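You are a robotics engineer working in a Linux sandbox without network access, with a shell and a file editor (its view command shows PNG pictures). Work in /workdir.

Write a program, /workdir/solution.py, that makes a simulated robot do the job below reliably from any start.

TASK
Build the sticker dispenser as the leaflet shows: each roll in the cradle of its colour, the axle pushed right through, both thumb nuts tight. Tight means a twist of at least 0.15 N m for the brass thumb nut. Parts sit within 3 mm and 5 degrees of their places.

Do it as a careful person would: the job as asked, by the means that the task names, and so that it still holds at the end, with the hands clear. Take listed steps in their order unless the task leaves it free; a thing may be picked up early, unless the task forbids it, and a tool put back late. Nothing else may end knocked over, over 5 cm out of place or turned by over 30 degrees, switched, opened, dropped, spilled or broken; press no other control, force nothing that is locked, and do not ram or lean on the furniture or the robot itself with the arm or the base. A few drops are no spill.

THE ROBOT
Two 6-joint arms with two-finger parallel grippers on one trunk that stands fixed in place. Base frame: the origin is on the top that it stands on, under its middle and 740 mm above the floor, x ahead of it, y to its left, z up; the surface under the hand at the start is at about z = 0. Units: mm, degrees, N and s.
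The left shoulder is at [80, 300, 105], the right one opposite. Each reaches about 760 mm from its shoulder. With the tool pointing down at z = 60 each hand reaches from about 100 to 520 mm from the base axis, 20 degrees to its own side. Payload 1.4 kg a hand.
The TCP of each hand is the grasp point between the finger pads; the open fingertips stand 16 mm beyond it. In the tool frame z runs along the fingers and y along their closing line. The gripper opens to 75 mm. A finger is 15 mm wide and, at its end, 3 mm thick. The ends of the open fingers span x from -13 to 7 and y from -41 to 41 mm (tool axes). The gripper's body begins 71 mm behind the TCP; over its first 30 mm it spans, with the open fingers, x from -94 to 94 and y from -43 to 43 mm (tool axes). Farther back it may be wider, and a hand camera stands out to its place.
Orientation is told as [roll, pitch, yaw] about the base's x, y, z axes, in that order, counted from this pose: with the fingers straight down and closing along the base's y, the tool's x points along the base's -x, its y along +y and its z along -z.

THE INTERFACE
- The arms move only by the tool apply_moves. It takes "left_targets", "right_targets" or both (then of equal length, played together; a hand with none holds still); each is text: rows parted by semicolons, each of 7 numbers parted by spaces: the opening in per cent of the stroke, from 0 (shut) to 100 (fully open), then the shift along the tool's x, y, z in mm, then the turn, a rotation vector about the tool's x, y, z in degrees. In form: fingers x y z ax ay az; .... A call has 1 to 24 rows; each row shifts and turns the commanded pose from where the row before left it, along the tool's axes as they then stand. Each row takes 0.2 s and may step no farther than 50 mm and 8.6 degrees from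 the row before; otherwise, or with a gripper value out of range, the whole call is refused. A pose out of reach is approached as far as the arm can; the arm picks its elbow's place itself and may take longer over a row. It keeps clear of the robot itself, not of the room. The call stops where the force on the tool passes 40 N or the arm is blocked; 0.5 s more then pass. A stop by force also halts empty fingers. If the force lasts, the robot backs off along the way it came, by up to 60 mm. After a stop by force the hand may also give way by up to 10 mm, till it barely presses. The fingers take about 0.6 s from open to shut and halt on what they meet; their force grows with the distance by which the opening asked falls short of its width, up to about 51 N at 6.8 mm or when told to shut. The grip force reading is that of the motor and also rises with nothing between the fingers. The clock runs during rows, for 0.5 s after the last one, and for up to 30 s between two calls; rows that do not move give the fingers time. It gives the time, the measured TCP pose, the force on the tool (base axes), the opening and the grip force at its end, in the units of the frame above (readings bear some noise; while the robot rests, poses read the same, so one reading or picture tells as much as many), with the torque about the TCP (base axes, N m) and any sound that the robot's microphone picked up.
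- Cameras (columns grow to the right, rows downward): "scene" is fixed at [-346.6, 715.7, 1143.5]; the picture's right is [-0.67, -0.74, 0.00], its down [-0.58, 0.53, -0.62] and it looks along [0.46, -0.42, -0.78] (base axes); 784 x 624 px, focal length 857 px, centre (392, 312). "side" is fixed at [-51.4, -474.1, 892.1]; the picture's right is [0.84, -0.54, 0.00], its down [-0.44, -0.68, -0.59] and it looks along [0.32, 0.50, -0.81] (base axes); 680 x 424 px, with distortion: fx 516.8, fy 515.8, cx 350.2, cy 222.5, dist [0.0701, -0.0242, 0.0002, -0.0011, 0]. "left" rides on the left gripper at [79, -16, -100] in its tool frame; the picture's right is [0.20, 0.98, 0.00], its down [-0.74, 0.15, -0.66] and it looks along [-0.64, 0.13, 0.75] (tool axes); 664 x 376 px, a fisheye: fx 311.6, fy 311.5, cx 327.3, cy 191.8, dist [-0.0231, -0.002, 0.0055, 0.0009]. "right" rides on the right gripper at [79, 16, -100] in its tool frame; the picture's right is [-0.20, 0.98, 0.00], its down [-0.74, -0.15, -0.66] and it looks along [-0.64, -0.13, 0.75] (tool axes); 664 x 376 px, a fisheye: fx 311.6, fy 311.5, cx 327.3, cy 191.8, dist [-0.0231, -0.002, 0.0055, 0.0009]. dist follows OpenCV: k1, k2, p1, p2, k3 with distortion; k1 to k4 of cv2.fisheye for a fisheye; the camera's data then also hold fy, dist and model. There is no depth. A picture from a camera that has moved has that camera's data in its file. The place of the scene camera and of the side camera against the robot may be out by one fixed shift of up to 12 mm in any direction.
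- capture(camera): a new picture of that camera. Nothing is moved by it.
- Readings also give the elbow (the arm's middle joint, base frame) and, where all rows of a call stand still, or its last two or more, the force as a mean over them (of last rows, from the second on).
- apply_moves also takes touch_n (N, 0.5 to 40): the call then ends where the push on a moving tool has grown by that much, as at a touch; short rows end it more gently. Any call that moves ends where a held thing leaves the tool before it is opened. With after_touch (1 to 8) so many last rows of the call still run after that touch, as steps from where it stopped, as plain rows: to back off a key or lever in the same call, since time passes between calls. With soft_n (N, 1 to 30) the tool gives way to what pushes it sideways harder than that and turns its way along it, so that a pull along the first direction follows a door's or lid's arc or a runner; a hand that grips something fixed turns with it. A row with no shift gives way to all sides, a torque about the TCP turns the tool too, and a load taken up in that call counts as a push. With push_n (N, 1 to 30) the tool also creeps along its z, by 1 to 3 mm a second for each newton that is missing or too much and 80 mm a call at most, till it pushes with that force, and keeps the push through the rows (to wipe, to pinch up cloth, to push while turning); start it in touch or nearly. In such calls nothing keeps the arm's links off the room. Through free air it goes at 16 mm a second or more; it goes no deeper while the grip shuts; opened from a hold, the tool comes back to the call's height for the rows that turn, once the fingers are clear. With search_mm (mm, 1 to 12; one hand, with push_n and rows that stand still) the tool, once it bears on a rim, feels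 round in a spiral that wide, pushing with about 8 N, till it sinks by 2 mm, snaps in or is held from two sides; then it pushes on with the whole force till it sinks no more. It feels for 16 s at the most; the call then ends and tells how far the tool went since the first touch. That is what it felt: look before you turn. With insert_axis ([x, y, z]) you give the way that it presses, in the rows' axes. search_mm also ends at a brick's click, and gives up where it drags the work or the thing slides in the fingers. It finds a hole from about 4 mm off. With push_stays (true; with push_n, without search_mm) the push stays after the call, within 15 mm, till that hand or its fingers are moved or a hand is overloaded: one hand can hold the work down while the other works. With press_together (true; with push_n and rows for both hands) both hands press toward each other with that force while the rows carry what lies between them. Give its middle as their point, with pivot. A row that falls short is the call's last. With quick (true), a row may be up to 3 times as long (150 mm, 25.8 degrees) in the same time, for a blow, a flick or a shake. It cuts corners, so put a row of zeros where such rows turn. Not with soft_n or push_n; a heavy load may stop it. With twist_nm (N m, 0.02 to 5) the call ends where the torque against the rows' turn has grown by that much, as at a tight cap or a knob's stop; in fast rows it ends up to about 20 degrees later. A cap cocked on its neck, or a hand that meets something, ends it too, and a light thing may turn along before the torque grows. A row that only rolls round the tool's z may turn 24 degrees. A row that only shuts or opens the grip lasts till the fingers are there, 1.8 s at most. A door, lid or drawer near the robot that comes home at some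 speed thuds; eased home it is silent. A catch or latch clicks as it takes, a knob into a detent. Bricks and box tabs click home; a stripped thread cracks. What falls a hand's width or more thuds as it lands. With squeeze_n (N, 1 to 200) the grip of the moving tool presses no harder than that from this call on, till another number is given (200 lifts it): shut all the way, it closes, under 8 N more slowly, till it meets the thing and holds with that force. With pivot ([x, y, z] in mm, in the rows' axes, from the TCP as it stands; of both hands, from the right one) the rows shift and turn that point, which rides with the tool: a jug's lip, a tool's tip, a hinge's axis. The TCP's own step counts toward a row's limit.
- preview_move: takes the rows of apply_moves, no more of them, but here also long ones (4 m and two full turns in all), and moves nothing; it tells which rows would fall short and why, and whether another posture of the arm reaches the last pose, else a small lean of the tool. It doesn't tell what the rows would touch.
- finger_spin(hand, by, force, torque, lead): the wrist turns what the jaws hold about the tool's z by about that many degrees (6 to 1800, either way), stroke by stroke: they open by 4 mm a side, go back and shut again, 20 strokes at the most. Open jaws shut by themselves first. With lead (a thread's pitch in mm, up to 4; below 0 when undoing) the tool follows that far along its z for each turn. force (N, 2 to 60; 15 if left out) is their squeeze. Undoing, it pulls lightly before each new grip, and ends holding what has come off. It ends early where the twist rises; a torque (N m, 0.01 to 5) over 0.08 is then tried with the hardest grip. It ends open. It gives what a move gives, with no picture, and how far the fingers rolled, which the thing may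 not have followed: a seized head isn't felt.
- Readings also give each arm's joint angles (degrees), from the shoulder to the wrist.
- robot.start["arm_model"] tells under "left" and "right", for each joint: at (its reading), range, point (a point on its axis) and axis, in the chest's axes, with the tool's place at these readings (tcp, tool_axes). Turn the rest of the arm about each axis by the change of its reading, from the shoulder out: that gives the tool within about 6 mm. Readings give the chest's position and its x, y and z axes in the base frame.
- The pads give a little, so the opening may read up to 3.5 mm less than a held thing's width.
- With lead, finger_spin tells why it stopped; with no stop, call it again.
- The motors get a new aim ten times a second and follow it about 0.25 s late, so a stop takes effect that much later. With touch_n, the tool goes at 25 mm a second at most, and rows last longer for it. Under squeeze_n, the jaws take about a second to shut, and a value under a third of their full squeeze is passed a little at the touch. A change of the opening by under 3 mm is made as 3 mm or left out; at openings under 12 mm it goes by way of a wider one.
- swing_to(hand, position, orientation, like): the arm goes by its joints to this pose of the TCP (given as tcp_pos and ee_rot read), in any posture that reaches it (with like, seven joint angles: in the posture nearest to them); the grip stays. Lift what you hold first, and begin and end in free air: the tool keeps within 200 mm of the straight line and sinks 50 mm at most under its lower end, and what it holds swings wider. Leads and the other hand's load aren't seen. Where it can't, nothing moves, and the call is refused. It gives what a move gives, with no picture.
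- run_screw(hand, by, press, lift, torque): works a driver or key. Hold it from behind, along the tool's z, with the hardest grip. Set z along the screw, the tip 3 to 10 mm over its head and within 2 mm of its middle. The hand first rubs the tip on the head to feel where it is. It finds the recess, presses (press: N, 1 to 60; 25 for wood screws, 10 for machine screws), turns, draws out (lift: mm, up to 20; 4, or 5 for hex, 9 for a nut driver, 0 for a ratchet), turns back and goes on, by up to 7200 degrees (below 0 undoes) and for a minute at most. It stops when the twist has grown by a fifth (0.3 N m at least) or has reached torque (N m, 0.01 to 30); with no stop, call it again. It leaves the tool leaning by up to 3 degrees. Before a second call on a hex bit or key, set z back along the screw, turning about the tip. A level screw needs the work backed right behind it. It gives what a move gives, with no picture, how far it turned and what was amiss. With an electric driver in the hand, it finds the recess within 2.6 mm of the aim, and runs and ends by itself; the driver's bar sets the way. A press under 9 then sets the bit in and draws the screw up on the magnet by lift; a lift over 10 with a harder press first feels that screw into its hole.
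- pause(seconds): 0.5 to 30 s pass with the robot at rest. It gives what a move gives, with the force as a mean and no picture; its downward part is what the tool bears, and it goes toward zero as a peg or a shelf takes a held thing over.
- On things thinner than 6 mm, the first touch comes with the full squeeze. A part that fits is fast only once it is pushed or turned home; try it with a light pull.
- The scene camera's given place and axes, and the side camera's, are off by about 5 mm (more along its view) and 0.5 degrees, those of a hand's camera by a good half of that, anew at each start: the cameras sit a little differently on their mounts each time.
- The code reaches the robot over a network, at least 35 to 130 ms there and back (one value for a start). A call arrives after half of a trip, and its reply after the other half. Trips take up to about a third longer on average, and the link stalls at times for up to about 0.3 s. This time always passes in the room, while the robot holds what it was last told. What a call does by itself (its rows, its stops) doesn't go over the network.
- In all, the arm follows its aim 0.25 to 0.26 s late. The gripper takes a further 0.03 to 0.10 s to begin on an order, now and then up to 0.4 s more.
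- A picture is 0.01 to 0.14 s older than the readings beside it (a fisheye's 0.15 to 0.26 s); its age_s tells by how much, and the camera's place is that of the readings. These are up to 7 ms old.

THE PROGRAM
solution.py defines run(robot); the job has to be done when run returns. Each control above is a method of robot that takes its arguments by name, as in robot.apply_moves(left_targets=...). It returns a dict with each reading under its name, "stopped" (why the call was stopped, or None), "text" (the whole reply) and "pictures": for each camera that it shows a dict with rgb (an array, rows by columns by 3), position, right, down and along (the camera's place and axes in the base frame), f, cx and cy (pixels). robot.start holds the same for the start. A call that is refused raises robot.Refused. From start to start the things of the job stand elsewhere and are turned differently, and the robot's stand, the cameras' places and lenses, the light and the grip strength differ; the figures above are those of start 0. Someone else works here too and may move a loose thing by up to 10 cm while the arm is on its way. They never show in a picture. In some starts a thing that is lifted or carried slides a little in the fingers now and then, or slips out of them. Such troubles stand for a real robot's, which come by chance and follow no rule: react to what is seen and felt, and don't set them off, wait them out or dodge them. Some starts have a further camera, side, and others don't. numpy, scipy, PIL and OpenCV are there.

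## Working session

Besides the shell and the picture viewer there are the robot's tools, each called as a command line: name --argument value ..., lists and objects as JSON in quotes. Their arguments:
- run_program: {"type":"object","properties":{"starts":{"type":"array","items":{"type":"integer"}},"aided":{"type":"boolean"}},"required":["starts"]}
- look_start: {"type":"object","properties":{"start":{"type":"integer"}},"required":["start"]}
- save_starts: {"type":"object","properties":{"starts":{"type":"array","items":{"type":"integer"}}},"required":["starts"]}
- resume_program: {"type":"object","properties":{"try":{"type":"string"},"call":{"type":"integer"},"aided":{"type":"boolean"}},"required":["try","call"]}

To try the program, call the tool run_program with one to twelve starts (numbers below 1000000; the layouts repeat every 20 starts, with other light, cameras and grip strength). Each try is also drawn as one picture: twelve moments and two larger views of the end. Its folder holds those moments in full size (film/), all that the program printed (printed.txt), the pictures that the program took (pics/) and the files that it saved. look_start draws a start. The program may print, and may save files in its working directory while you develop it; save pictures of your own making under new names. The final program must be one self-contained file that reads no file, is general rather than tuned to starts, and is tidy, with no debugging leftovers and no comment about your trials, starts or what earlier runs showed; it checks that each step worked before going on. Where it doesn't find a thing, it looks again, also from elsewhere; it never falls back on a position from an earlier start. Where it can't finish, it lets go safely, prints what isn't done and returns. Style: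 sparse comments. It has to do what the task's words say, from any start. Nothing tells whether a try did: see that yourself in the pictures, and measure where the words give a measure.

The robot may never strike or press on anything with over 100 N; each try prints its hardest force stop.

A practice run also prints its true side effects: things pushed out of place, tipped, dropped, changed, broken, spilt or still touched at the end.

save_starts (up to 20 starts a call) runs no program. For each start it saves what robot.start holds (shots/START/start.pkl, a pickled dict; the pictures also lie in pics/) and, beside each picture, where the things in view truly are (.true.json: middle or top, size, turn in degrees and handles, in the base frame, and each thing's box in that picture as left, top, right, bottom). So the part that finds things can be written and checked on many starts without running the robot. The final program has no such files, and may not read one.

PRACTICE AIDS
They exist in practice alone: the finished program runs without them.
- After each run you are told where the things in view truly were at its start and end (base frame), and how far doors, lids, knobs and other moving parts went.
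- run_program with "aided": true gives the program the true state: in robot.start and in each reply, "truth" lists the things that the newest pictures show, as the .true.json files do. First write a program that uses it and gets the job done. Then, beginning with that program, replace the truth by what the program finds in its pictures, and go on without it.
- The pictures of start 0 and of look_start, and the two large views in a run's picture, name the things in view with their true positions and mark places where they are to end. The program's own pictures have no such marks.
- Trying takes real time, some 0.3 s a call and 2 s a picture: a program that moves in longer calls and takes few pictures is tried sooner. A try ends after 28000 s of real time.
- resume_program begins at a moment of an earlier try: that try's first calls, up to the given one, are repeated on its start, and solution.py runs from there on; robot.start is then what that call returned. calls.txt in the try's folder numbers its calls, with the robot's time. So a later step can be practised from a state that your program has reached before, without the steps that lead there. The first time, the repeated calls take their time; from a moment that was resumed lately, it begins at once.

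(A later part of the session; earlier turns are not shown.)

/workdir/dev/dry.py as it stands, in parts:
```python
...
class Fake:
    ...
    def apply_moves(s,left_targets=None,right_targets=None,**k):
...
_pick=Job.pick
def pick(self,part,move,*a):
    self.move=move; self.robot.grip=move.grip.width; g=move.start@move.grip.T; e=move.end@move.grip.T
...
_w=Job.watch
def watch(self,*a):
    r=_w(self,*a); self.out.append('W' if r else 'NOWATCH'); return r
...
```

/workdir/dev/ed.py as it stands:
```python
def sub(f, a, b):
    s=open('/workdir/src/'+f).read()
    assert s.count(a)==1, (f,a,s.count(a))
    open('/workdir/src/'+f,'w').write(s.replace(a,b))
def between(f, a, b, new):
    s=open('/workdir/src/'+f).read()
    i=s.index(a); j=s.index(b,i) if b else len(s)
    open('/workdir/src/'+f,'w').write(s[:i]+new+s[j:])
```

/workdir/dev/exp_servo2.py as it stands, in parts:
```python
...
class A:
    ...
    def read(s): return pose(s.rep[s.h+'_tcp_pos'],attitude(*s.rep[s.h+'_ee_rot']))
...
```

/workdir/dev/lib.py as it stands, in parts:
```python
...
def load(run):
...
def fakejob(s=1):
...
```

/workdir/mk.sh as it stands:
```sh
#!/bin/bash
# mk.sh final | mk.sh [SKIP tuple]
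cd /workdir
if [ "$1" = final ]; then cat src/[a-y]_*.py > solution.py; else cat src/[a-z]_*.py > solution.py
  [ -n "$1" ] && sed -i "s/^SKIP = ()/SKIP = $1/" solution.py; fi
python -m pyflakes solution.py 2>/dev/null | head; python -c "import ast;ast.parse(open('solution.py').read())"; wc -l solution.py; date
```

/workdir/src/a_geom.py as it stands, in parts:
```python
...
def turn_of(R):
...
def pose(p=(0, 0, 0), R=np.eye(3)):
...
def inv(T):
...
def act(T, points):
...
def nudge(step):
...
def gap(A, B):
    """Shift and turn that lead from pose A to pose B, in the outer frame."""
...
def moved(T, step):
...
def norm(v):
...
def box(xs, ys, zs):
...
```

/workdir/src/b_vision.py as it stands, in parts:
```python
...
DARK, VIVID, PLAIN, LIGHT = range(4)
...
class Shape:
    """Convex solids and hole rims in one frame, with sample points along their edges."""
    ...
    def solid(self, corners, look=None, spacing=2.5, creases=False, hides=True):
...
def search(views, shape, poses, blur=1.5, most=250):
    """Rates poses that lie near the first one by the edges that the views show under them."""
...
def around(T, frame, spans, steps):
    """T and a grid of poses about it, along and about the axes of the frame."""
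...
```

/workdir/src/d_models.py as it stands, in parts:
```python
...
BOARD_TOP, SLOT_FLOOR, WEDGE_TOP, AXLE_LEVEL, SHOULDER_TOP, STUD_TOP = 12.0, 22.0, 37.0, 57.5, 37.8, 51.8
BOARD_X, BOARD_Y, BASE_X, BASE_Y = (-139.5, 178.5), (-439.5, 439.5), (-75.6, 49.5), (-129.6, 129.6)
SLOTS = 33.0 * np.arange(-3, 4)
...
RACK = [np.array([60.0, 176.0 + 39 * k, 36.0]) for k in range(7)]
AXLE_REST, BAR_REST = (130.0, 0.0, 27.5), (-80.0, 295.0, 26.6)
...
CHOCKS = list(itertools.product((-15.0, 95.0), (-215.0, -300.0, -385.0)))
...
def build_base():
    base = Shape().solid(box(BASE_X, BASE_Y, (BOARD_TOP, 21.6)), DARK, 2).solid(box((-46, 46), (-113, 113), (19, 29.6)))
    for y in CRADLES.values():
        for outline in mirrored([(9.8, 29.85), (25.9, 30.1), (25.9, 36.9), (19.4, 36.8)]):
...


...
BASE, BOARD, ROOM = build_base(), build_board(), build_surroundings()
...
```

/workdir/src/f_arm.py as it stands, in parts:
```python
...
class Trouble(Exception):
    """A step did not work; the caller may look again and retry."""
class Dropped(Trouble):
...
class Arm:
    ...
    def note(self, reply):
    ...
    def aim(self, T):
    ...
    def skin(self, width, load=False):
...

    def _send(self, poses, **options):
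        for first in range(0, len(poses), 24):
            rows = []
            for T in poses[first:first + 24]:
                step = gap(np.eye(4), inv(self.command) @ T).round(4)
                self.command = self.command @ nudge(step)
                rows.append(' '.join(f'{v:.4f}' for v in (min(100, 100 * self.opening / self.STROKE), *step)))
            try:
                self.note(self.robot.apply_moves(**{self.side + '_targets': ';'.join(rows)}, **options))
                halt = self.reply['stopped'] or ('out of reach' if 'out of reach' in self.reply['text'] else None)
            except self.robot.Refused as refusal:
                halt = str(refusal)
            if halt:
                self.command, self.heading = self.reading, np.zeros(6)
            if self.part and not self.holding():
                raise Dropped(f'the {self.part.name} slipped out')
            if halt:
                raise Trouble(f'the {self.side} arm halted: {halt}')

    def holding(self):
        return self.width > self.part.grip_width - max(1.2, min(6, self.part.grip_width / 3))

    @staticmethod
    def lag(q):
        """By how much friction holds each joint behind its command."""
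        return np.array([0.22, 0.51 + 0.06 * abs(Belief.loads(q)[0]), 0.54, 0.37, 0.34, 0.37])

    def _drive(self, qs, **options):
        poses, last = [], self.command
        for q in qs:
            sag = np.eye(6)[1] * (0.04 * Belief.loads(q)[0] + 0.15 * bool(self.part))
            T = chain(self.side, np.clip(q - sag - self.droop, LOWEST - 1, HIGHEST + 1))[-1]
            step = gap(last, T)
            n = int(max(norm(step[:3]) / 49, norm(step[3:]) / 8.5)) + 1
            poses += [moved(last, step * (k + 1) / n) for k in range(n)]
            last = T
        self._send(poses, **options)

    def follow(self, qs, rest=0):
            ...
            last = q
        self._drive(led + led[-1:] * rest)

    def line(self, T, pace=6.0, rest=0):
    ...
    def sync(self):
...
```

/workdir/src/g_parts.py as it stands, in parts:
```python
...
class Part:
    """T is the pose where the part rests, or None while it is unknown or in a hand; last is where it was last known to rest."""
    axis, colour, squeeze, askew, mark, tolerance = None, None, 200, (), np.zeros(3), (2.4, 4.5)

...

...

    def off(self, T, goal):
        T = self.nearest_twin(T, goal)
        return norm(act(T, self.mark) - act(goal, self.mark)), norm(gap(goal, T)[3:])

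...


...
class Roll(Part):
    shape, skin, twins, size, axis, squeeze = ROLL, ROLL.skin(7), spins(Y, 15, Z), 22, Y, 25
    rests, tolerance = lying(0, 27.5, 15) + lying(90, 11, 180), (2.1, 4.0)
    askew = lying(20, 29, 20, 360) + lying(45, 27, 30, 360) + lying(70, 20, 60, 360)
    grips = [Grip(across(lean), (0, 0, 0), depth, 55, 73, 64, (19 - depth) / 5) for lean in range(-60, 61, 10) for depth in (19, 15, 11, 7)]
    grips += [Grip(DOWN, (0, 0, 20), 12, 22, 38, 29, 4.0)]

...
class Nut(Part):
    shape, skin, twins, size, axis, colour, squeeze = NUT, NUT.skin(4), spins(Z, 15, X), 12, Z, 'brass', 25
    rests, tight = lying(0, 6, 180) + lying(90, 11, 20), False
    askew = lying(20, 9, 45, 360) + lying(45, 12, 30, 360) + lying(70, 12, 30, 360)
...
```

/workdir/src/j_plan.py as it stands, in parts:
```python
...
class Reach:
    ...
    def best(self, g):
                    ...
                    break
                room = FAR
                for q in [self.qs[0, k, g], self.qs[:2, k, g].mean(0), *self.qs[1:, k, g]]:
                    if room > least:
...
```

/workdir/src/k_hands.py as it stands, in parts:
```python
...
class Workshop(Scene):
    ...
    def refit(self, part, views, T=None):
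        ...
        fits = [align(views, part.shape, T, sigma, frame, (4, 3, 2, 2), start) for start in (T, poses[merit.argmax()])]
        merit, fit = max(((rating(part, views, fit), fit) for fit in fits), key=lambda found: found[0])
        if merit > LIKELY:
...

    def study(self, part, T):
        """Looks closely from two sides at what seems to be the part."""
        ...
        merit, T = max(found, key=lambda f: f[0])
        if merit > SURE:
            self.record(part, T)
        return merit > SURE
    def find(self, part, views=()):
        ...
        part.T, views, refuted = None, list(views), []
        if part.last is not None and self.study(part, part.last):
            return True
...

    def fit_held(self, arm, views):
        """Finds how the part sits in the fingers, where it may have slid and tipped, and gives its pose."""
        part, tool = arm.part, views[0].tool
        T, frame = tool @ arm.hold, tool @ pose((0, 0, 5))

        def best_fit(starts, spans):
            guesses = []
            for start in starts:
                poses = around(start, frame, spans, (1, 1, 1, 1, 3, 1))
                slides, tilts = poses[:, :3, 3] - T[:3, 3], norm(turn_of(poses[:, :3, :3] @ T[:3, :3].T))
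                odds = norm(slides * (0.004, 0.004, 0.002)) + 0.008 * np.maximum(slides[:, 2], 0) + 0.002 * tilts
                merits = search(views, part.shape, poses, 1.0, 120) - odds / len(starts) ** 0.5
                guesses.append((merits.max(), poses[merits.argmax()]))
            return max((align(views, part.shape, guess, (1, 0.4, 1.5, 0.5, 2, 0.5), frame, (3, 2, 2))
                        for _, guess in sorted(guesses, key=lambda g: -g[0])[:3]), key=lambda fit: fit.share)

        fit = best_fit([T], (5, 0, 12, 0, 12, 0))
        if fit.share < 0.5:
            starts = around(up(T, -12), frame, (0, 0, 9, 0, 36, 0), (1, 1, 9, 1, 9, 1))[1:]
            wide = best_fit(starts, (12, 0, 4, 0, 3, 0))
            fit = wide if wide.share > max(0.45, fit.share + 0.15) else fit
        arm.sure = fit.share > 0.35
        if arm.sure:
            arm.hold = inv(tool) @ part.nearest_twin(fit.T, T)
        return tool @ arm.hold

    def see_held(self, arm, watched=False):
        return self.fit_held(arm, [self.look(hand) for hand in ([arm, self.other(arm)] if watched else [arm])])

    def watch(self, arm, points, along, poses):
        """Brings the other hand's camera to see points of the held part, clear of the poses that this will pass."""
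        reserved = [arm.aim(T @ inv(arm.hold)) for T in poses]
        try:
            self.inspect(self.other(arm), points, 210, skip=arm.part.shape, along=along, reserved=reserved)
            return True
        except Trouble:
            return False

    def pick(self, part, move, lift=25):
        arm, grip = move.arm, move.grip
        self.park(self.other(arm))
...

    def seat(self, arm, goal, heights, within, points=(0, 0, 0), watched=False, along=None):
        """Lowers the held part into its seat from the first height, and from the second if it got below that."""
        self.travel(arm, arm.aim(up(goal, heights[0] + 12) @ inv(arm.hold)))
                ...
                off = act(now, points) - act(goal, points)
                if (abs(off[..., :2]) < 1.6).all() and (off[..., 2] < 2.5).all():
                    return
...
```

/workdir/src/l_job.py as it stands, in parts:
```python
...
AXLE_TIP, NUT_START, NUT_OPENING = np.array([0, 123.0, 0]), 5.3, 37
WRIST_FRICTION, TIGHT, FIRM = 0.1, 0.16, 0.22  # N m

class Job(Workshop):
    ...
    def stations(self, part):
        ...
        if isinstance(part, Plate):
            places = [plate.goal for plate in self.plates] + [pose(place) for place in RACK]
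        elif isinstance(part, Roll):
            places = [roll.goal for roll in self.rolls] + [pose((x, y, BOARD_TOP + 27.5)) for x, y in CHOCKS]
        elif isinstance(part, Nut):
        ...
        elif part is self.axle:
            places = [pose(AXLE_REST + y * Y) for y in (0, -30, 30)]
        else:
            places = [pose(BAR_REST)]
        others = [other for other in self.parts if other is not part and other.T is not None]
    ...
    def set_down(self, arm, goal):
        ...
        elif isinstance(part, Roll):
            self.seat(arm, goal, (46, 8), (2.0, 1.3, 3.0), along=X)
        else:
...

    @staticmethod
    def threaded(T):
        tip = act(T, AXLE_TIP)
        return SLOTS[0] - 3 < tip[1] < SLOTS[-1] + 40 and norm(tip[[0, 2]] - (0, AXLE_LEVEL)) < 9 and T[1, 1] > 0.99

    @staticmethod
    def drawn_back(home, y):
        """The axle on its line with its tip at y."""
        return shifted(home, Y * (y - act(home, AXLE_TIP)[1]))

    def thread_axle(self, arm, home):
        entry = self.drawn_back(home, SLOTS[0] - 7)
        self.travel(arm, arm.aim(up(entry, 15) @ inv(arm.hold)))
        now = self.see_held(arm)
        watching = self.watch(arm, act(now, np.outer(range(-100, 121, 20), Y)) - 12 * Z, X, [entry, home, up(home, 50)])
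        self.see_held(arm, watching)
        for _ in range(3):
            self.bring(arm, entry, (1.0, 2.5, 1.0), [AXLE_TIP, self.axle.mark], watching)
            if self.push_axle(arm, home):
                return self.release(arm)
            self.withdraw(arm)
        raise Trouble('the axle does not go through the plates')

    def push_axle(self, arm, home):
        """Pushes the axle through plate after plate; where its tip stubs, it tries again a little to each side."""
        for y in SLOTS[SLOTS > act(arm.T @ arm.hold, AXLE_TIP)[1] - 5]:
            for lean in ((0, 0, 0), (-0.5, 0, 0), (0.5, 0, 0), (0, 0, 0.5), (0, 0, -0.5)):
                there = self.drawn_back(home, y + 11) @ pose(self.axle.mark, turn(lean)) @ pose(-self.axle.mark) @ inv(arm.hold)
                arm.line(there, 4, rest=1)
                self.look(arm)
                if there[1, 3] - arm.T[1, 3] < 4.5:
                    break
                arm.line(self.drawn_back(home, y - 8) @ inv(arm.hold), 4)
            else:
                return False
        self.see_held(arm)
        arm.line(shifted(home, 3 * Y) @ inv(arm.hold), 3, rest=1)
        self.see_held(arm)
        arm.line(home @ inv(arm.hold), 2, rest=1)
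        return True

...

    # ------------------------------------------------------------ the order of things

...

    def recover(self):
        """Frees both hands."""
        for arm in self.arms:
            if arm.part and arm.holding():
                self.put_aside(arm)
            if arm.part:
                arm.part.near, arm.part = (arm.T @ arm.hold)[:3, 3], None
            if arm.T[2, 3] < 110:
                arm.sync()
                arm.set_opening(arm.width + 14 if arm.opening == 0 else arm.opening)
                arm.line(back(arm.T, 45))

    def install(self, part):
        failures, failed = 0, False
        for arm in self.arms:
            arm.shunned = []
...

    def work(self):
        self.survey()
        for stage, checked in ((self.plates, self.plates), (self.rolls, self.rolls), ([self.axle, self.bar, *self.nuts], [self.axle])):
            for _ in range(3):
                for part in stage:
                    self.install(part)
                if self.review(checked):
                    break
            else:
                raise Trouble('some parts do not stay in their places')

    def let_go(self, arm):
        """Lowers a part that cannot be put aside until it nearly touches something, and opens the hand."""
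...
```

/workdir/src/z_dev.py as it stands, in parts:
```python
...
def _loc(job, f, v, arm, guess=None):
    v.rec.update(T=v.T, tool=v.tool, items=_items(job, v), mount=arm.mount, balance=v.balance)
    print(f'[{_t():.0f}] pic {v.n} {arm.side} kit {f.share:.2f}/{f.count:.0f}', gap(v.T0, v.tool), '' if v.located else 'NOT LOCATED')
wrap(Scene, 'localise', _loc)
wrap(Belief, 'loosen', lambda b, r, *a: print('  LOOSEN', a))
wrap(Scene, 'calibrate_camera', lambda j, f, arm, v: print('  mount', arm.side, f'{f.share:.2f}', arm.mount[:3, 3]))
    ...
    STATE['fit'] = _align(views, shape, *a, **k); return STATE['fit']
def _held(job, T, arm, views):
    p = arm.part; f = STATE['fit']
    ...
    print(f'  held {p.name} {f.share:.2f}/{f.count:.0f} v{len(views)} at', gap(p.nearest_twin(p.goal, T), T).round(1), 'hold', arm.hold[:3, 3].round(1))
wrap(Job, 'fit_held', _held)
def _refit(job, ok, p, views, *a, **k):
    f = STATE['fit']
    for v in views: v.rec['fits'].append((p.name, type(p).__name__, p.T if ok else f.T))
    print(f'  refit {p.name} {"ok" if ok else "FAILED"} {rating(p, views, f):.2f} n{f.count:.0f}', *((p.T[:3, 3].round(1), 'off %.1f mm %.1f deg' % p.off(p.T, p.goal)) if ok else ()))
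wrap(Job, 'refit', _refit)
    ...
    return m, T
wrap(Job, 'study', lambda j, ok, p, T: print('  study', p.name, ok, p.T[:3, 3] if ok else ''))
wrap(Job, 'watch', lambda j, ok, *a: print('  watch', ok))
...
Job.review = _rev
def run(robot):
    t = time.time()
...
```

```bash
cd /workdir && python - <<'E'
exec(open('dev/ed.py').read())
sub('d_models.py','''    base = Shape().solid(box(BASE_X, BASE_Y, (BOARD_TOP, 21.6)), DARK, 2).solid(box((-46, 46), (-113, 113), (19, 29.6)))
''','''    """The base's lower edges are left out, since its shadow blurs them."""
    base = Shape().solid(box(BASE_X, BASE_Y, (BOARD_TOP, 21.6)), DARK, 2).solid(box((-46, 46), (-113, 113), (19, 29.6)))
    base.rows = [row for row in base.rows if base.corners[list(row[:2]), 2].max() > BOARD_TOP]
''')

# ---- arm
between('f_arm.py','    def _send(','    @staticmethod\n    def lag','''    def _send(self, poses, **options):
        """Plays the poses; True if the twist given among the options ended the move."""
        for first in range(0, len(poses), 24):
            rows = []
            for T in poses[first:first + 24]:
                step = gap(np.eye(4), inv(self.command) @ T).round(4)
                self.command = self.command @ nudge(step)
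                rows.append(' '.join(f'{v:.4f}' for v in (min(100, 100 * self.opening / self.STROKE), *step)))
            try:
                self.note(self.robot.apply_moves(**{self.side + '_targets': ';'.join(rows)}, **options))
                halt = self.reply['stopped'] or ('out of reach' if 'out of reach' in self.reply['text'] else None)
            except self.robot.Refused as refusal:
                halt = str(refusal)
            short = gap(self.command, self.reading)
            if halt:
                self.command, self.heading = self.reading, np.zeros(6)
            if self.part and not self.holding():
                raise Dropped(f'the {self.part.name} slipped out')
            if halt and 'twist_nm' in options and 'torque grew' in halt:
                return True
            if halt == 'out of reach' and norm(short[:3]) < 10 and norm(short[3:]) < 5:
                self.sync()
            elif halt:
                raise Trouble(f'the {self.side} arm halted: {halt}')
        return False

    def holding(self):
        return self.width > self.part.grip_width - max(1.2, min(6, self.part.grip_width / 3))

    def pinches(self, hold):
        """Whether the pads would touch the part if it sat in the hand like this."""
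        x, y, z = act(hold, self.part.skin).T
        return ((abs(y) > self.width / 2 - 2) & (abs(z - 2) < 16) & (x < 9) & (x > z - 24)).any()

''')
sub('f_arm.py','def _drive(self, qs, **options):','def drive(self, qs, **options):')
s=open('src/f_arm.py').read().replace('self._drive(','self.drive(').replace('        self._send(poses, **options)\n','        return self._send(poses, **options)\n'); open('src/f_arm.py','w').write(s)

# ---- parts
sub('g_parts.py','''    grips = [Grip(across(lean), (0, 0, 0), depth, 55, 73, 64, (19 - depth) / 5) for lean in range(-60, 61, 10) for depth in (19, 15, 11, 7)]''',
'''    grips = [Grip(across(lean), across(lean) @ (0.5 + depth / 4, 0, 0), depth, 55, 73, 64, (17 - depth) / 5)
             for lean in range(-60, 61, 10) for depth in (17, 14, 11, 7)]''')
sub('g_parts.py',"lying(90, 11, 180), (2.1, 4.0)","lying(90, 11, 180), (2.4, 4.2)")
sub('g_parts.py',"    axis, colour, squeeze, askew, mark, tolerance = None, None, 200, (), np.zeros(3), (2.4, 4.5)",
"    axis, colour, squeeze, askew, mark, tolerance, play = None, None, 200, (), np.zeros(3), (2.4, 4.5), np.ones(3)")
sub('g_parts.py',"return norm(act(T, self.mark) - act(goal, self.mark)), norm","return norm((act(T, self.mark) - act(goal, self.mark)) * self.play), norm")
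sub('g_parts.py',"    rests, tolerance = lying(0, 27.5, 15) + lying(90, 11, 180), (2.4, 4.2)","    rests, tolerance, play = lying(0, 27.5, 15) + lying(90, 11, 180), (2.4, 4.2), np.array([0.7, 1, 0.7])")

# ---- plan
sub('j_plan.py','''                room = FAR
                for q in [self.qs[0, k, g], self.qs[:2, k, g].mean(0), *self.qs[1:, k, g]]:''','''                room = self.scene.clearance(self.arm, self.qs[0, k, g], self.obstacles, grip.width) if grip.width > 50 else FAR
                for q in [self.qs[0, k, g], self.qs[:2, k, g].mean(0), *self.qs[1:, k, g]]:''')

# ---- hands
sub('k_hands.py','((rating(part, views, fit), fit) for fit in fits)','((rating(part, views, fit, True), fit) for fit in fits)')
between('k_hands.py','    def study(','        if merit > SURE:\n            self.record(part, T)','''    def study(self, part, T, expected=False):
        """Looks closely from two sides at what seems to be the part."""
        seen = []
        views = [view for view in (self.glance(act(T, part.skin[::5]), 200, seen) for _ in range(2)) if view]
        mark = act(T, part.mark)
        as_it_was = [(T[:3, :3], T[2, 3] - floors(mark, 0.01)[0])]
        found = [match(part, views, mark, 9, as_it_was, (-6, 0, 6), expected), match(part, views, mark, 12, part.rests)]
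        if max(merit for merit, _ in found) < 1.3 * SURE:
            found.append(match(part, views, mark, 12, part.askew, (0, 6, 12, 20)))
        merit, T = max(found, key=lambda f: f[0])
''')
sub('k_hands.py','self.study(part, part.last):','self.study(part, part.last, True):')
between('k_hands.py','    def fit_held(','    def see_held','''    def fit_held(self, arm, views):
        """Finds how the part sits in the fingers, where it may have slid and tipped, and gives its pose."""
        part, tool = arm.part, views[0].tool
        T, frame, sigma = tool @ arm.hold, tool @ pose((0, 0, 5)), (1, 0.4, 1.5, 0.5, 2, 0.5)

        def slid(starts, spans):
            guesses = []
            for start in starts:
                poses = around(start, frame, spans, (1, 1, 1, 1, 3, 1))
                slides, tilts = poses[:, :3, 3] - T[:3, 3], norm(turn_of(poses[:, :3, :3] @ T[:3, :3].T))
                odds = norm(slides * (0.004, 0.004, 0.002)) + 0.008 * np.maximum(slides[:, 2], 0) + 0.002 * tilts
                merits = search(views, part.shape, poses, 1.0, 120) - odds / len(starts) ** 0.5
                guesses.append((merits.max(), poses[merits.argmax()]))
            found = [align(views, part.shape, guess, sigma, frame, (3, 2, 2)) for _, guess in sorted(guesses, key=lambda g: -g[0])[:3]]
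            return [fit for fit in found if arm.pinches(inv(tool) @ fit.T)]

        def worth(fit):
            change = norm(gap(T, fit.T) * (1, 1, 1, 0.3, 0.3, 0.3))
            return fit.lead - min(7, 2.5 * change) - 0.15 * change

        fits = [align(views, part.shape, T, sigma, frame, (3, 2, 2)), *slid([T], (5, 0, 12, 0, 12, 0))]
        if max(fit.share for fit in fits) < 0.55:
            fits += slid(around(up(T, -12), frame, (0, 0, 9, 0, 36, 0), (1, 1, 9, 1, 9, 1))[1:], (12, 0, 4, 0, 3, 0))
        fit = max(fits, key=worth)
        arm.sure = worth(fit) > 2
        if arm.sure:
            arm.hold = inv(tool) @ part.nearest_twin(fit.T, T)
        return tool @ arm.hold

''')
between('k_hands.py','    def watch(','    def pick(','''    def watch(self, arm, points, along, poses):
        """Brings the other hand's camera to see points of the held part, clear of the poses that this will pass."""
        reserved = [arm.aim(T @ inv(arm.hold)) for T in poses]
        try:
            self.inspect(self.other(arm), points, 210, skip=arm.part.shape, along=along, reserved=reserved)
            return True
        except Trouble:
            self.park(self.other(arm))
            return False

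''')
sub('k_hands.py','points=(0, 0, 0), watched=False, along=None):\n        """Lowers','points=(0, 0, 0), watched=False, along=None, seated=(1.6, 1.6, 2.5)):\n        """Lowers')
sub('k_hands.py',"if (abs(off[..., :2]) < 1.6).all() and (off[..., 2] < 2.5).all():","if (abs(off[..., :2]) < seated[:2]).all() and (off[..., 2] < seated[2]).all():")

# ---- job
sub('l_job.py',"self.seat(arm, goal, (46, 8), (2.0, 1.3, 3.0), along=X)","self.seat(arm, goal, (46, 8), (2.0, 1.3, 3.0), along=X, seated=(3, 1.7, 5))")
sub('l_job.py',"[plate.goal for plate in self.plates] + [pose(place) for place in RACK]","[plate.goal for plate in self.plates] + [self.board @ pose(place) for place in RACK]")
sub('l_job.py',"[pose((x, y, BOARD_TOP + 27.5)) for x, y in CHOCKS]","[self.board @ pose((x, y, BOARD_TOP + 27.5)) for x, y in CHOCKS]")
sub('l_job.py',"places = [pose(AXLE_REST + y * Y) for y in (0, -30, 30)]","places = [self.board @ pose(AXLE_REST + y * Y) for y in (0, -30, 30)]")
sub('l_job.py',"places = [pose(BAR_REST)]","places = [self.board @ pose(BAR_REST)]")
sub('l_job.py',"< 9 and T[1, 1] > 0.99","< 16 and T[1, 1] > 0.98")
sub('l_job.py',"X, [entry, home, up(home, 50)])","X, [*np.linspace(entry, home, 4), up(home, 50)])")
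sub('l_job.py',"WRIST_FRICTION, TIGHT, FIRM = 0.1, 0.16, 0.22  # N m","TIGHT, FIRM = 0.17, 0.26  # N m beyond the wrist's own friction")
between('l_job.py','    @staticmethod\n    def twist(','    # ------------------------------------------------------------ the order','''    @staticmethod
    def strain(arm, poses, idle):
        """Turns the gripped nut step by step until it resists firmly or the pads slip; gives the highest twist."""
        most = 0
        for before, T in zip(poses, poses[1:]):
            for share in (0.5, 1) if most > 0.1 else (1,):
                arm.follow([arm.aim(moved(before, share * gap(before, T)))], rest=1)
                twist = arm.reply[arm.side + '_wrist_torque'][2] - idle
                most = max(most, twist)
                if most > FIRM or most > TIGHT and twist < most - 0.1 or arm.miss(T, (4, 4, 6), (0, 0, 0)) > 12:
                    return most
        return most

    def tighten(self, nut):
        """Runs the nut down stroke by stroke, then strains it until two grips in a row have found it tight."""
        arm, tools = self.stroke(nut)
        self.park(self.other(arm))
        arm.opening, idle, twists, resists = NUT_OPENING, [0.14], [0, 0, 0], False
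        self.travel(arm, arm.aim(up(pose(nut.T[:3, 3]) @ tools[0], 35)))
        for _ in range(10 + 400 // len(tools)):
            self.see_nut(arm, nut)
            poses = pose((*nut.goal[:2, 3], nut.T[2, 3])) @ tools
            arm.sync()
            arm.settle(poses[0], (1.3, 1.3, 1.2), tries=1)
            arm.set_opening(0, squeeze_n=200)
            if not 17 < arm.width < 24:
                raise Trouble(f'the fingers did not close on the {nut.name}')
            if resists:
                twists.append(self.strain(arm, poses, np.median(idle)))
                resists = twists[-1] > 0.12
            else:
                resists = arm.drive([arm.aim(T) for T in poses[1:]], twist_nm=0.15)
                twist = arm.reply[arm.side + '_wrist_torque'][2]
                resists, idle = resists or twist > 0.33, idle + [twist] * int(not resists)
            arm.set_opening(NUT_OPENING)
            nut.tight = min(twists[-2:]) > FIRM or min(twists[-3:]) > TIGHT
            if nut.tight:
                break
            reached = np.argmin([norm(gap(T, arm.T)[3:]) for T in poses])
            arm.sync()
            arm.follow([arm.aim(T) for T in poses[reached::-1]], rest=1)
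        arm.line(up(arm.T, 40))
        self.see_nut(arm, nut)
        if not nut.home():
            nut.tight = False
            raise Trouble(f'the {nut.name} is not tight on the bar')

''')
between('l_job.py','    def recover(','    def install(','''    def recover(self):
        """Frees both hands, an empty one first."""
        for arm in sorted(self.arms, key=lambda arm: bool(arm.part and arm.holding())):
            if arm.part and arm.holding():
                with contextlib.suppress(Trouble):
                    self.park(self.other(arm))
                self.put_aside(arm)
            if arm.part:
                arm.part.near, arm.part = (arm.T @ arm.hold)[:3, 3], None
            if arm.T[2, 3] < 110:
                arm.sync()
                arm.set_opening(arm.width + 14 if arm.opening == 0 else arm.opening)
                arm.line(back(arm.T, 45))

''')
between('l_job.py','    def work(','    def let_go','''    def work(self):
        self.survey()
        for stage, checked in ((self.plates, self.plates), (self.rolls, self.rolls), ([self.axle, self.bar, *self.nuts], [self.axle])):
            for reviewed in range(3):
                for part in stage:
                    self.install(part)
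                if reviewed == 2 or self.review(checked):
                    break

''')
sub('g_parts.py',"    rests, tight = lying(0, 6, 180) + lying(90, 11, 20), False","    rests, tight, tolerance = lying(0, 6, 180) + lying(90, 11, 20), False, (2.8, 8.0)")

# ---- dev hooks
sub('z_dev.py',"v.rec.update(T=v.T,","v.rec.update(board=job.board, T=v.T,")
sub('z_dev.py',"wrap(Belief, 'loosen'","wrap(Belief, 'unsettle', lambda b, r, *a: print('  BASE SLID', a))\nwrap(Belief, 'loosen'")
between('z_dev.py',"def _held(","wrap(Job, 'fit_held'",'''_fh = Job.fit_held
def _held(job, arm, views):
    p = arm.part; h0 = arm.hold; T = _fh(job, arm, views)
    f = _align(views, p.shape, T, (.05,) * 6, None, (2,))
    for v in views: v.rec['fits'].append((p.name, type(p).__name__, T))
    print(f'  held {p.name} {f.share:.2f}/{f.count:.0f} v{len(views)}', 'sure' if arm.sure else 'UNSURE', 'at', gap(p.nearest_twin(p.goal, T), T).round(1), 'hold', arm.hold[:3, 3].round(1), 'chg', gap(h0, arm.hold)[[0, 2, 4]].round(1))
    return T
Job.fit_held = _held
''')
sub('z_dev.py',"wrap(Job, 'fit_held', _held)\n","")
sub('z_dev.py',"lambda j, ok, p, T: print('  study'","lambda j, ok, p, T, *a: print('  study'")
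sub('z_dev.py',"rating(p, views, f):.2f","rating(p, views, f, True):.2f")
sub('z_dev.py',"def run(robot):",'''_strain = Job.strain
def _st(arm, poses, idle):
    r = _strain(arm, poses, idle); print('STRAIN', arm.side, f'z {poses[0][2, 3] - 14:.1f} idle {idle:.2f} most {r:.2f} turned {norm(gap(poses[0], arm.T)[3:]):.0f}'); return r
Job.strain = staticmethod(_st)
wrap(Arm, 'drive', lambda s, r, qs, **k: k.get('twist_nm') and print('WIND', s.side, r, f'z {s.T[2, 3] - 14:.1f}', s.reply[s.side + '_wrist_torque'][2]))
def run(robot):''')
E
grep -n "_drive\|KIT" src/*.py; ./mk.sh; export OMP_NUM_THREADS=1; (python dev/dry.py 0 1 2 3 4 5 6 7 8 9 > v/d1.txt 2>&1 &  python dev/dry.py 10 11 12 13 14 15 16 17 18 19 > v/d2.txt 2>&1; wait); cat v/d1.txt v/d2.txt | cut -c1-260
```

```text
2070 solution.py
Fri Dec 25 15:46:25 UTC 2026
0 pur:r3.0 yel:l1.7 gre:r1.7 blu:r1.2 red:r1.2 ora:l1.5 axl:r5.0w19.6 NOWATCH pee:l1.1 W thu:l0.9 Tl25 thu:r15.3>[ -55. -255.] thu:r0.1 Tl25 previews 23 sim 326 cpu 9
1 pur:r3.0 yel:l1.9 gre:r1.6 blu:l1.4 red:r1.2 ora:r1.1 axl:r5.1w19.6 NOWATCH pee:l1.1 W thu:l1.2 Tl25 thu:r0.1 Tl25 previews 3 sim 299 cpu 8
2 pur:r1.7 yel:l1.5 gre:r1.5 blu:r1.1 red:r1.6 ora:r1.1 axl:r2.7w19.6 W pee:l1.1 W thu:r0.1>[-112.    0.] thu:l0.1 Tl25 thu:r0.1 Tr25 previews 2 sim 327 cpu 6
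3 pur:r3.5 yel:l1.2 gre:r1.7 blu:r1.9 red:r1.1 ora:r1.2 axl:r5.0w19.6 NOWATCH pee:l1.1 W thu:r0.1>[-112. -160.] thu:l0.1 Tl25 thu:r4.2 Tl25 previews 9 sim 308 cpu 9
4 pur:r1.2>[  0. -82.] pur:l1.4 yel:l1.2 gre:r3.0 blu:l1.5 red:r1.6 ora:r1.5 axl:l3.9w19.6 W pee:l1.1 W thu:r0.1>[-112. -160.] thu:l0.1 Tl25 thu:r0.7 Tl25 previews 2 sim 376 cpu 10
5 pur:r1.1>[  0. -82.] pur:l1.4 yel:l1.2 gre:r3.0 blu:r1.7 red:r1.7 ora:r1.4 axl:l3.9w19.6 W pee:l1.1 W thu:l0.3 Tl25 thu:r1.0>[ -55. -345.] thu:r0.3 Tl25 previews 26 sim 378 cpu 10
6 pur:r1.7 yel:r1.2 gre:r1.9 blu:r3.1 red:r1.6 ora:r1.2 axl:r1.1w19.6 W pee:l1.1 W thu:r2.0 Tl25 thu:r0.1 Tr25 previews 8 sim 298 cpu 6
7 pur:r1.7 yel:l1.5 gre:r1.4 blu:r1.5 red:r1.2 ora:r1.1 axl:r2.7w19.6 W pee:l1.1 W thu:r0.1>[-112.    0.] thu:l0.1 Tl25 thu:r0.1 Tr25 previews 2 sim 321 cpu 6
8 pur:l3.0 yel:l1.2 gre:l3.0 blu:l3.1 red:r3.3 ora:l1.8 axl:l1.8w19.6 W pee:l1.1 W thu:l0.3 Tl25 thu:r0.8 Tl25 previews 2 sim 321 cpu 9
9 pur:r2.1 yel:l1.7 gre:r1.5 blu:r2.9 red:r1.2 ora:r1.2 axl:r2.7w19.6 W pee:l1.1 W thu:r0.1>[-112.    0.] thu:l0.1 Tl25 thu:r0.1 Tr25 previews 7 sim 327 cpu 6
10 pur:r1.7 yel:l1.7 gre:r1.4 blu:r1.2 red:r2.8 ora:r1.2 axl:r2.7w19.6 W pee:l1.1 W thu:r0.1>[-112.    0.] thu:l0.1 Tl25 thu:r0.1 Tr25 previews 2 sim 316 cpu 6
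11 pur:r2.1 yel:r1.9 gre:r1.4 blu:r1.1 red:r1.1 ora:r1.1 axl:r2.7w19.6 W pee:l1.1 W thu:r0.1>[-112.    0.] thu:l0.1 Tl25 thu:r0.1 Tr25 previews 2 sim 327 cpu 6
12 pur:l3.9 yel:l1.2 gre:r0.7>[ -15. -215.] gre:l1.2 blu:l1.4 red:r3.8 ora:l1.4 axl:l1.8w19.6 W pee:l1.1 W thu:l0.2 Tl25 thu:r0.8 Tl25 previews 2 sim 338 cpu 9
13 pur:l4.8 yel:l1.1 gre:r5.0 blu:l1.2 red:r3.4 ora:r1.1 axl:l3.1w19.6 W pee:l1.1 W thu:l1.4 Tl25 thu:r0.1 Tl25 previews 3 sim 317 cpu 9
14 pur:r1.9 yel:l1.5 gre:r4.2>[ -15. -215.]w22 gre:r1.5 blu:r1.2 red:r3.5 ora:r1.2 axl:r2.7w19.6 W pee:l1.1 W thu:r0.1>[-112.    0.] thu:l0.1 Tl25 thu:r0.1 Tr25 previews 2 sim 337 cpu 6
15 pur:r1.7 yel:r1.3 gre:r1.1 blu:r1.2 red:r1.1 ora:r1.1 axl:r3.6w19.6 W pee:l1.1 W thu:l8.9 Tl25 thu:r0.1 Tl25 previews 18 sim 287 cpu 7
16 pur:r1.2 yel:r1.2 gre:r1.6 blu:r1.2 red:r1.5 ora:r1.1 axl:r0.3w19.6 NOWATCH pee:l1.3 W thu:r1.2 Tl25 thu:r0.1 Tr25 previews 9 sim 307 cpu 6
17 pur:r1.9 yel:r1.7 gre:r1.4 blu:r2.9 red:r1.2 ora:r1.1 axl:r2.7w19.6 W pee:l1.1 W thu:r0.1>[-112.    0.] thu:l0.1 Tl25 thu:r0.1 Tr25 previews 2 sim 315 cpu 6
18 pur:r1.7 yel:r1.1 gre:r1.1 blu:r1.2 red:r1.2 ora:r1.1 axl:r1.1w19.6 W pee:l1.1 W thu:r2.0 Tl25 thu:r0.1 Tr25 previews 6 sim 302 cpu 6
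19 pur:r3.0 yel:l1.5 gre:r1.7 blu:r1.9 red:r1.4 ora:r1.2 axl:r5.1w19.6 NOWATCH pee:l1.1 W thu:l1.2 Tl25 thu:r0.1 Tl25 previews 2 sim 292 cpu 7
```

```bash
cd /workdir && python - <<'E'
exec(open('dev/ed.py').read())
between('l_job.py','    def thread_axle(','    def push_axle','''    def thread_axle(self, arm, home):
        entry = self.drawn_back(home, SLOTS[0] - 7)
        self.travel(arm, arm.aim(up(entry, 15) @ inv(arm.hold)))
        for _ in range(3):
            shaft = act(self.see_held(arm), np.outer(range(-100, 121, 20), Y))
            watching = self.watch(arm, shaft * (1, 1, 0) + (AXLE_LEVEL + 3) * Z, X, [entry])
            self.see_held(arm, watching)
            self.bring(arm, entry, (1.0, 2.5, 1.0), [AXLE_TIP, self.axle.mark], watching)
            self.park(self.other(arm))
            if self.push_axle(arm, home):
                return self.release(arm)
            self.withdraw(arm)
        raise Trouble('the axle does not go through the plates')

''')
E
./mk.sh; export OMP_NUM_THREADS=1; (python dev/dry.py 0 1 2 3 4 6 > v/d1.txt 2>&1 &  python dev/dry.py 8 13 15 16 19 > v/d2.txt 2>&1; wait); cat v/d1.txt v/d2.txt | grep -o "^[0-9]* \|axl.*W[A-Z]* pee" | paste - -
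```

```text
2071 solution.py
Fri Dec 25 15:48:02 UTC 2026
0 	axl:r5.0w19.6 W pee
1 	axl:r5.1w19.6 W pee
2 	axl:r2.7w19.6 W pee
3 	axl:r5.0w19.6 W pee
4 	axl:l3.9w19.6 W pee
6 	axl:r1.1w19.6 W pee
8 	axl:l1.8w19.6 W pee
13 	axl:l3.1w19.6 W pee
15 	axl:r3.6w19.6 W pee
16 	axl:r0.3w19.6 W pee
19 	axl:r5.1w19.6 W pee
```

```bash
cd /workdir && python - <<'E'
exec(open('dev/lib.py').read())
D=sum((pickle.load(open(f,'rb')) for f in sorted(glob.glob('/workdir/v/held_*.pkl'))),[])
import collections
S=collections.defaultdict(list); j=fakejob()
for d in D:
    if d['run'][-2:] in ('21','23','24'): continue
    p=[p for p in j.parts if p.name==d['name']][0]
    lead=max(n-0.45*n/max(s,1e-3) for T,s,n in d['c'][:2])
    S[(type(p).__name__,d['nv'],d['T'][2,3]-p.goal[2,3]<(9 if 'nut' in p.name else 5))].append(lead)
for k,v in sorted(S.items()): print(k,len(v),np.percentile(v,[0,10,50,100]).round(0))
E
```

```text
('Axle', 1, np.False_) 15 [-21. -19. -11.  35.]
('Axle', 1, np.True_) 8 [ 0.  0.  0. 14.]
('Axle', 2, np.False_) 4 [-31. -15.  45.  79.]
('Axle', 2, np.True_) 21 [-64. -46. -16. 115.]
('Bar', 1, np.False_) 2 [31. 33. 39. 46.]
('Bar', 2, np.False_) 8 [172. 173. 176. 211.]
('Bar', 2, np.True_) 2 [169. 171. 179. 189.]
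('Nut', 1, np.False_) 15 [ 7. 10. 16. 27.]
('Nut', 1, np.True_) 9 [ 7. 11. 16. 25.]
('Plate', 1, np.False_) 147 [18. 26. 41. 55.]
('Plate', 1, np.True_) 65 [26. 27. 30. 35.]
('Roll', 1, np.False_) 200 [ 3. 19. 32. 48.]
('Roll', 1, np.True_) 116 [-6.  8. 19. 37.]
('Roll', 2, np.False_) 26 [ 3. 25. 28. 54.]
('Roll', 2, np.True_) 18 [ 6. 20. 27. 30.]
```

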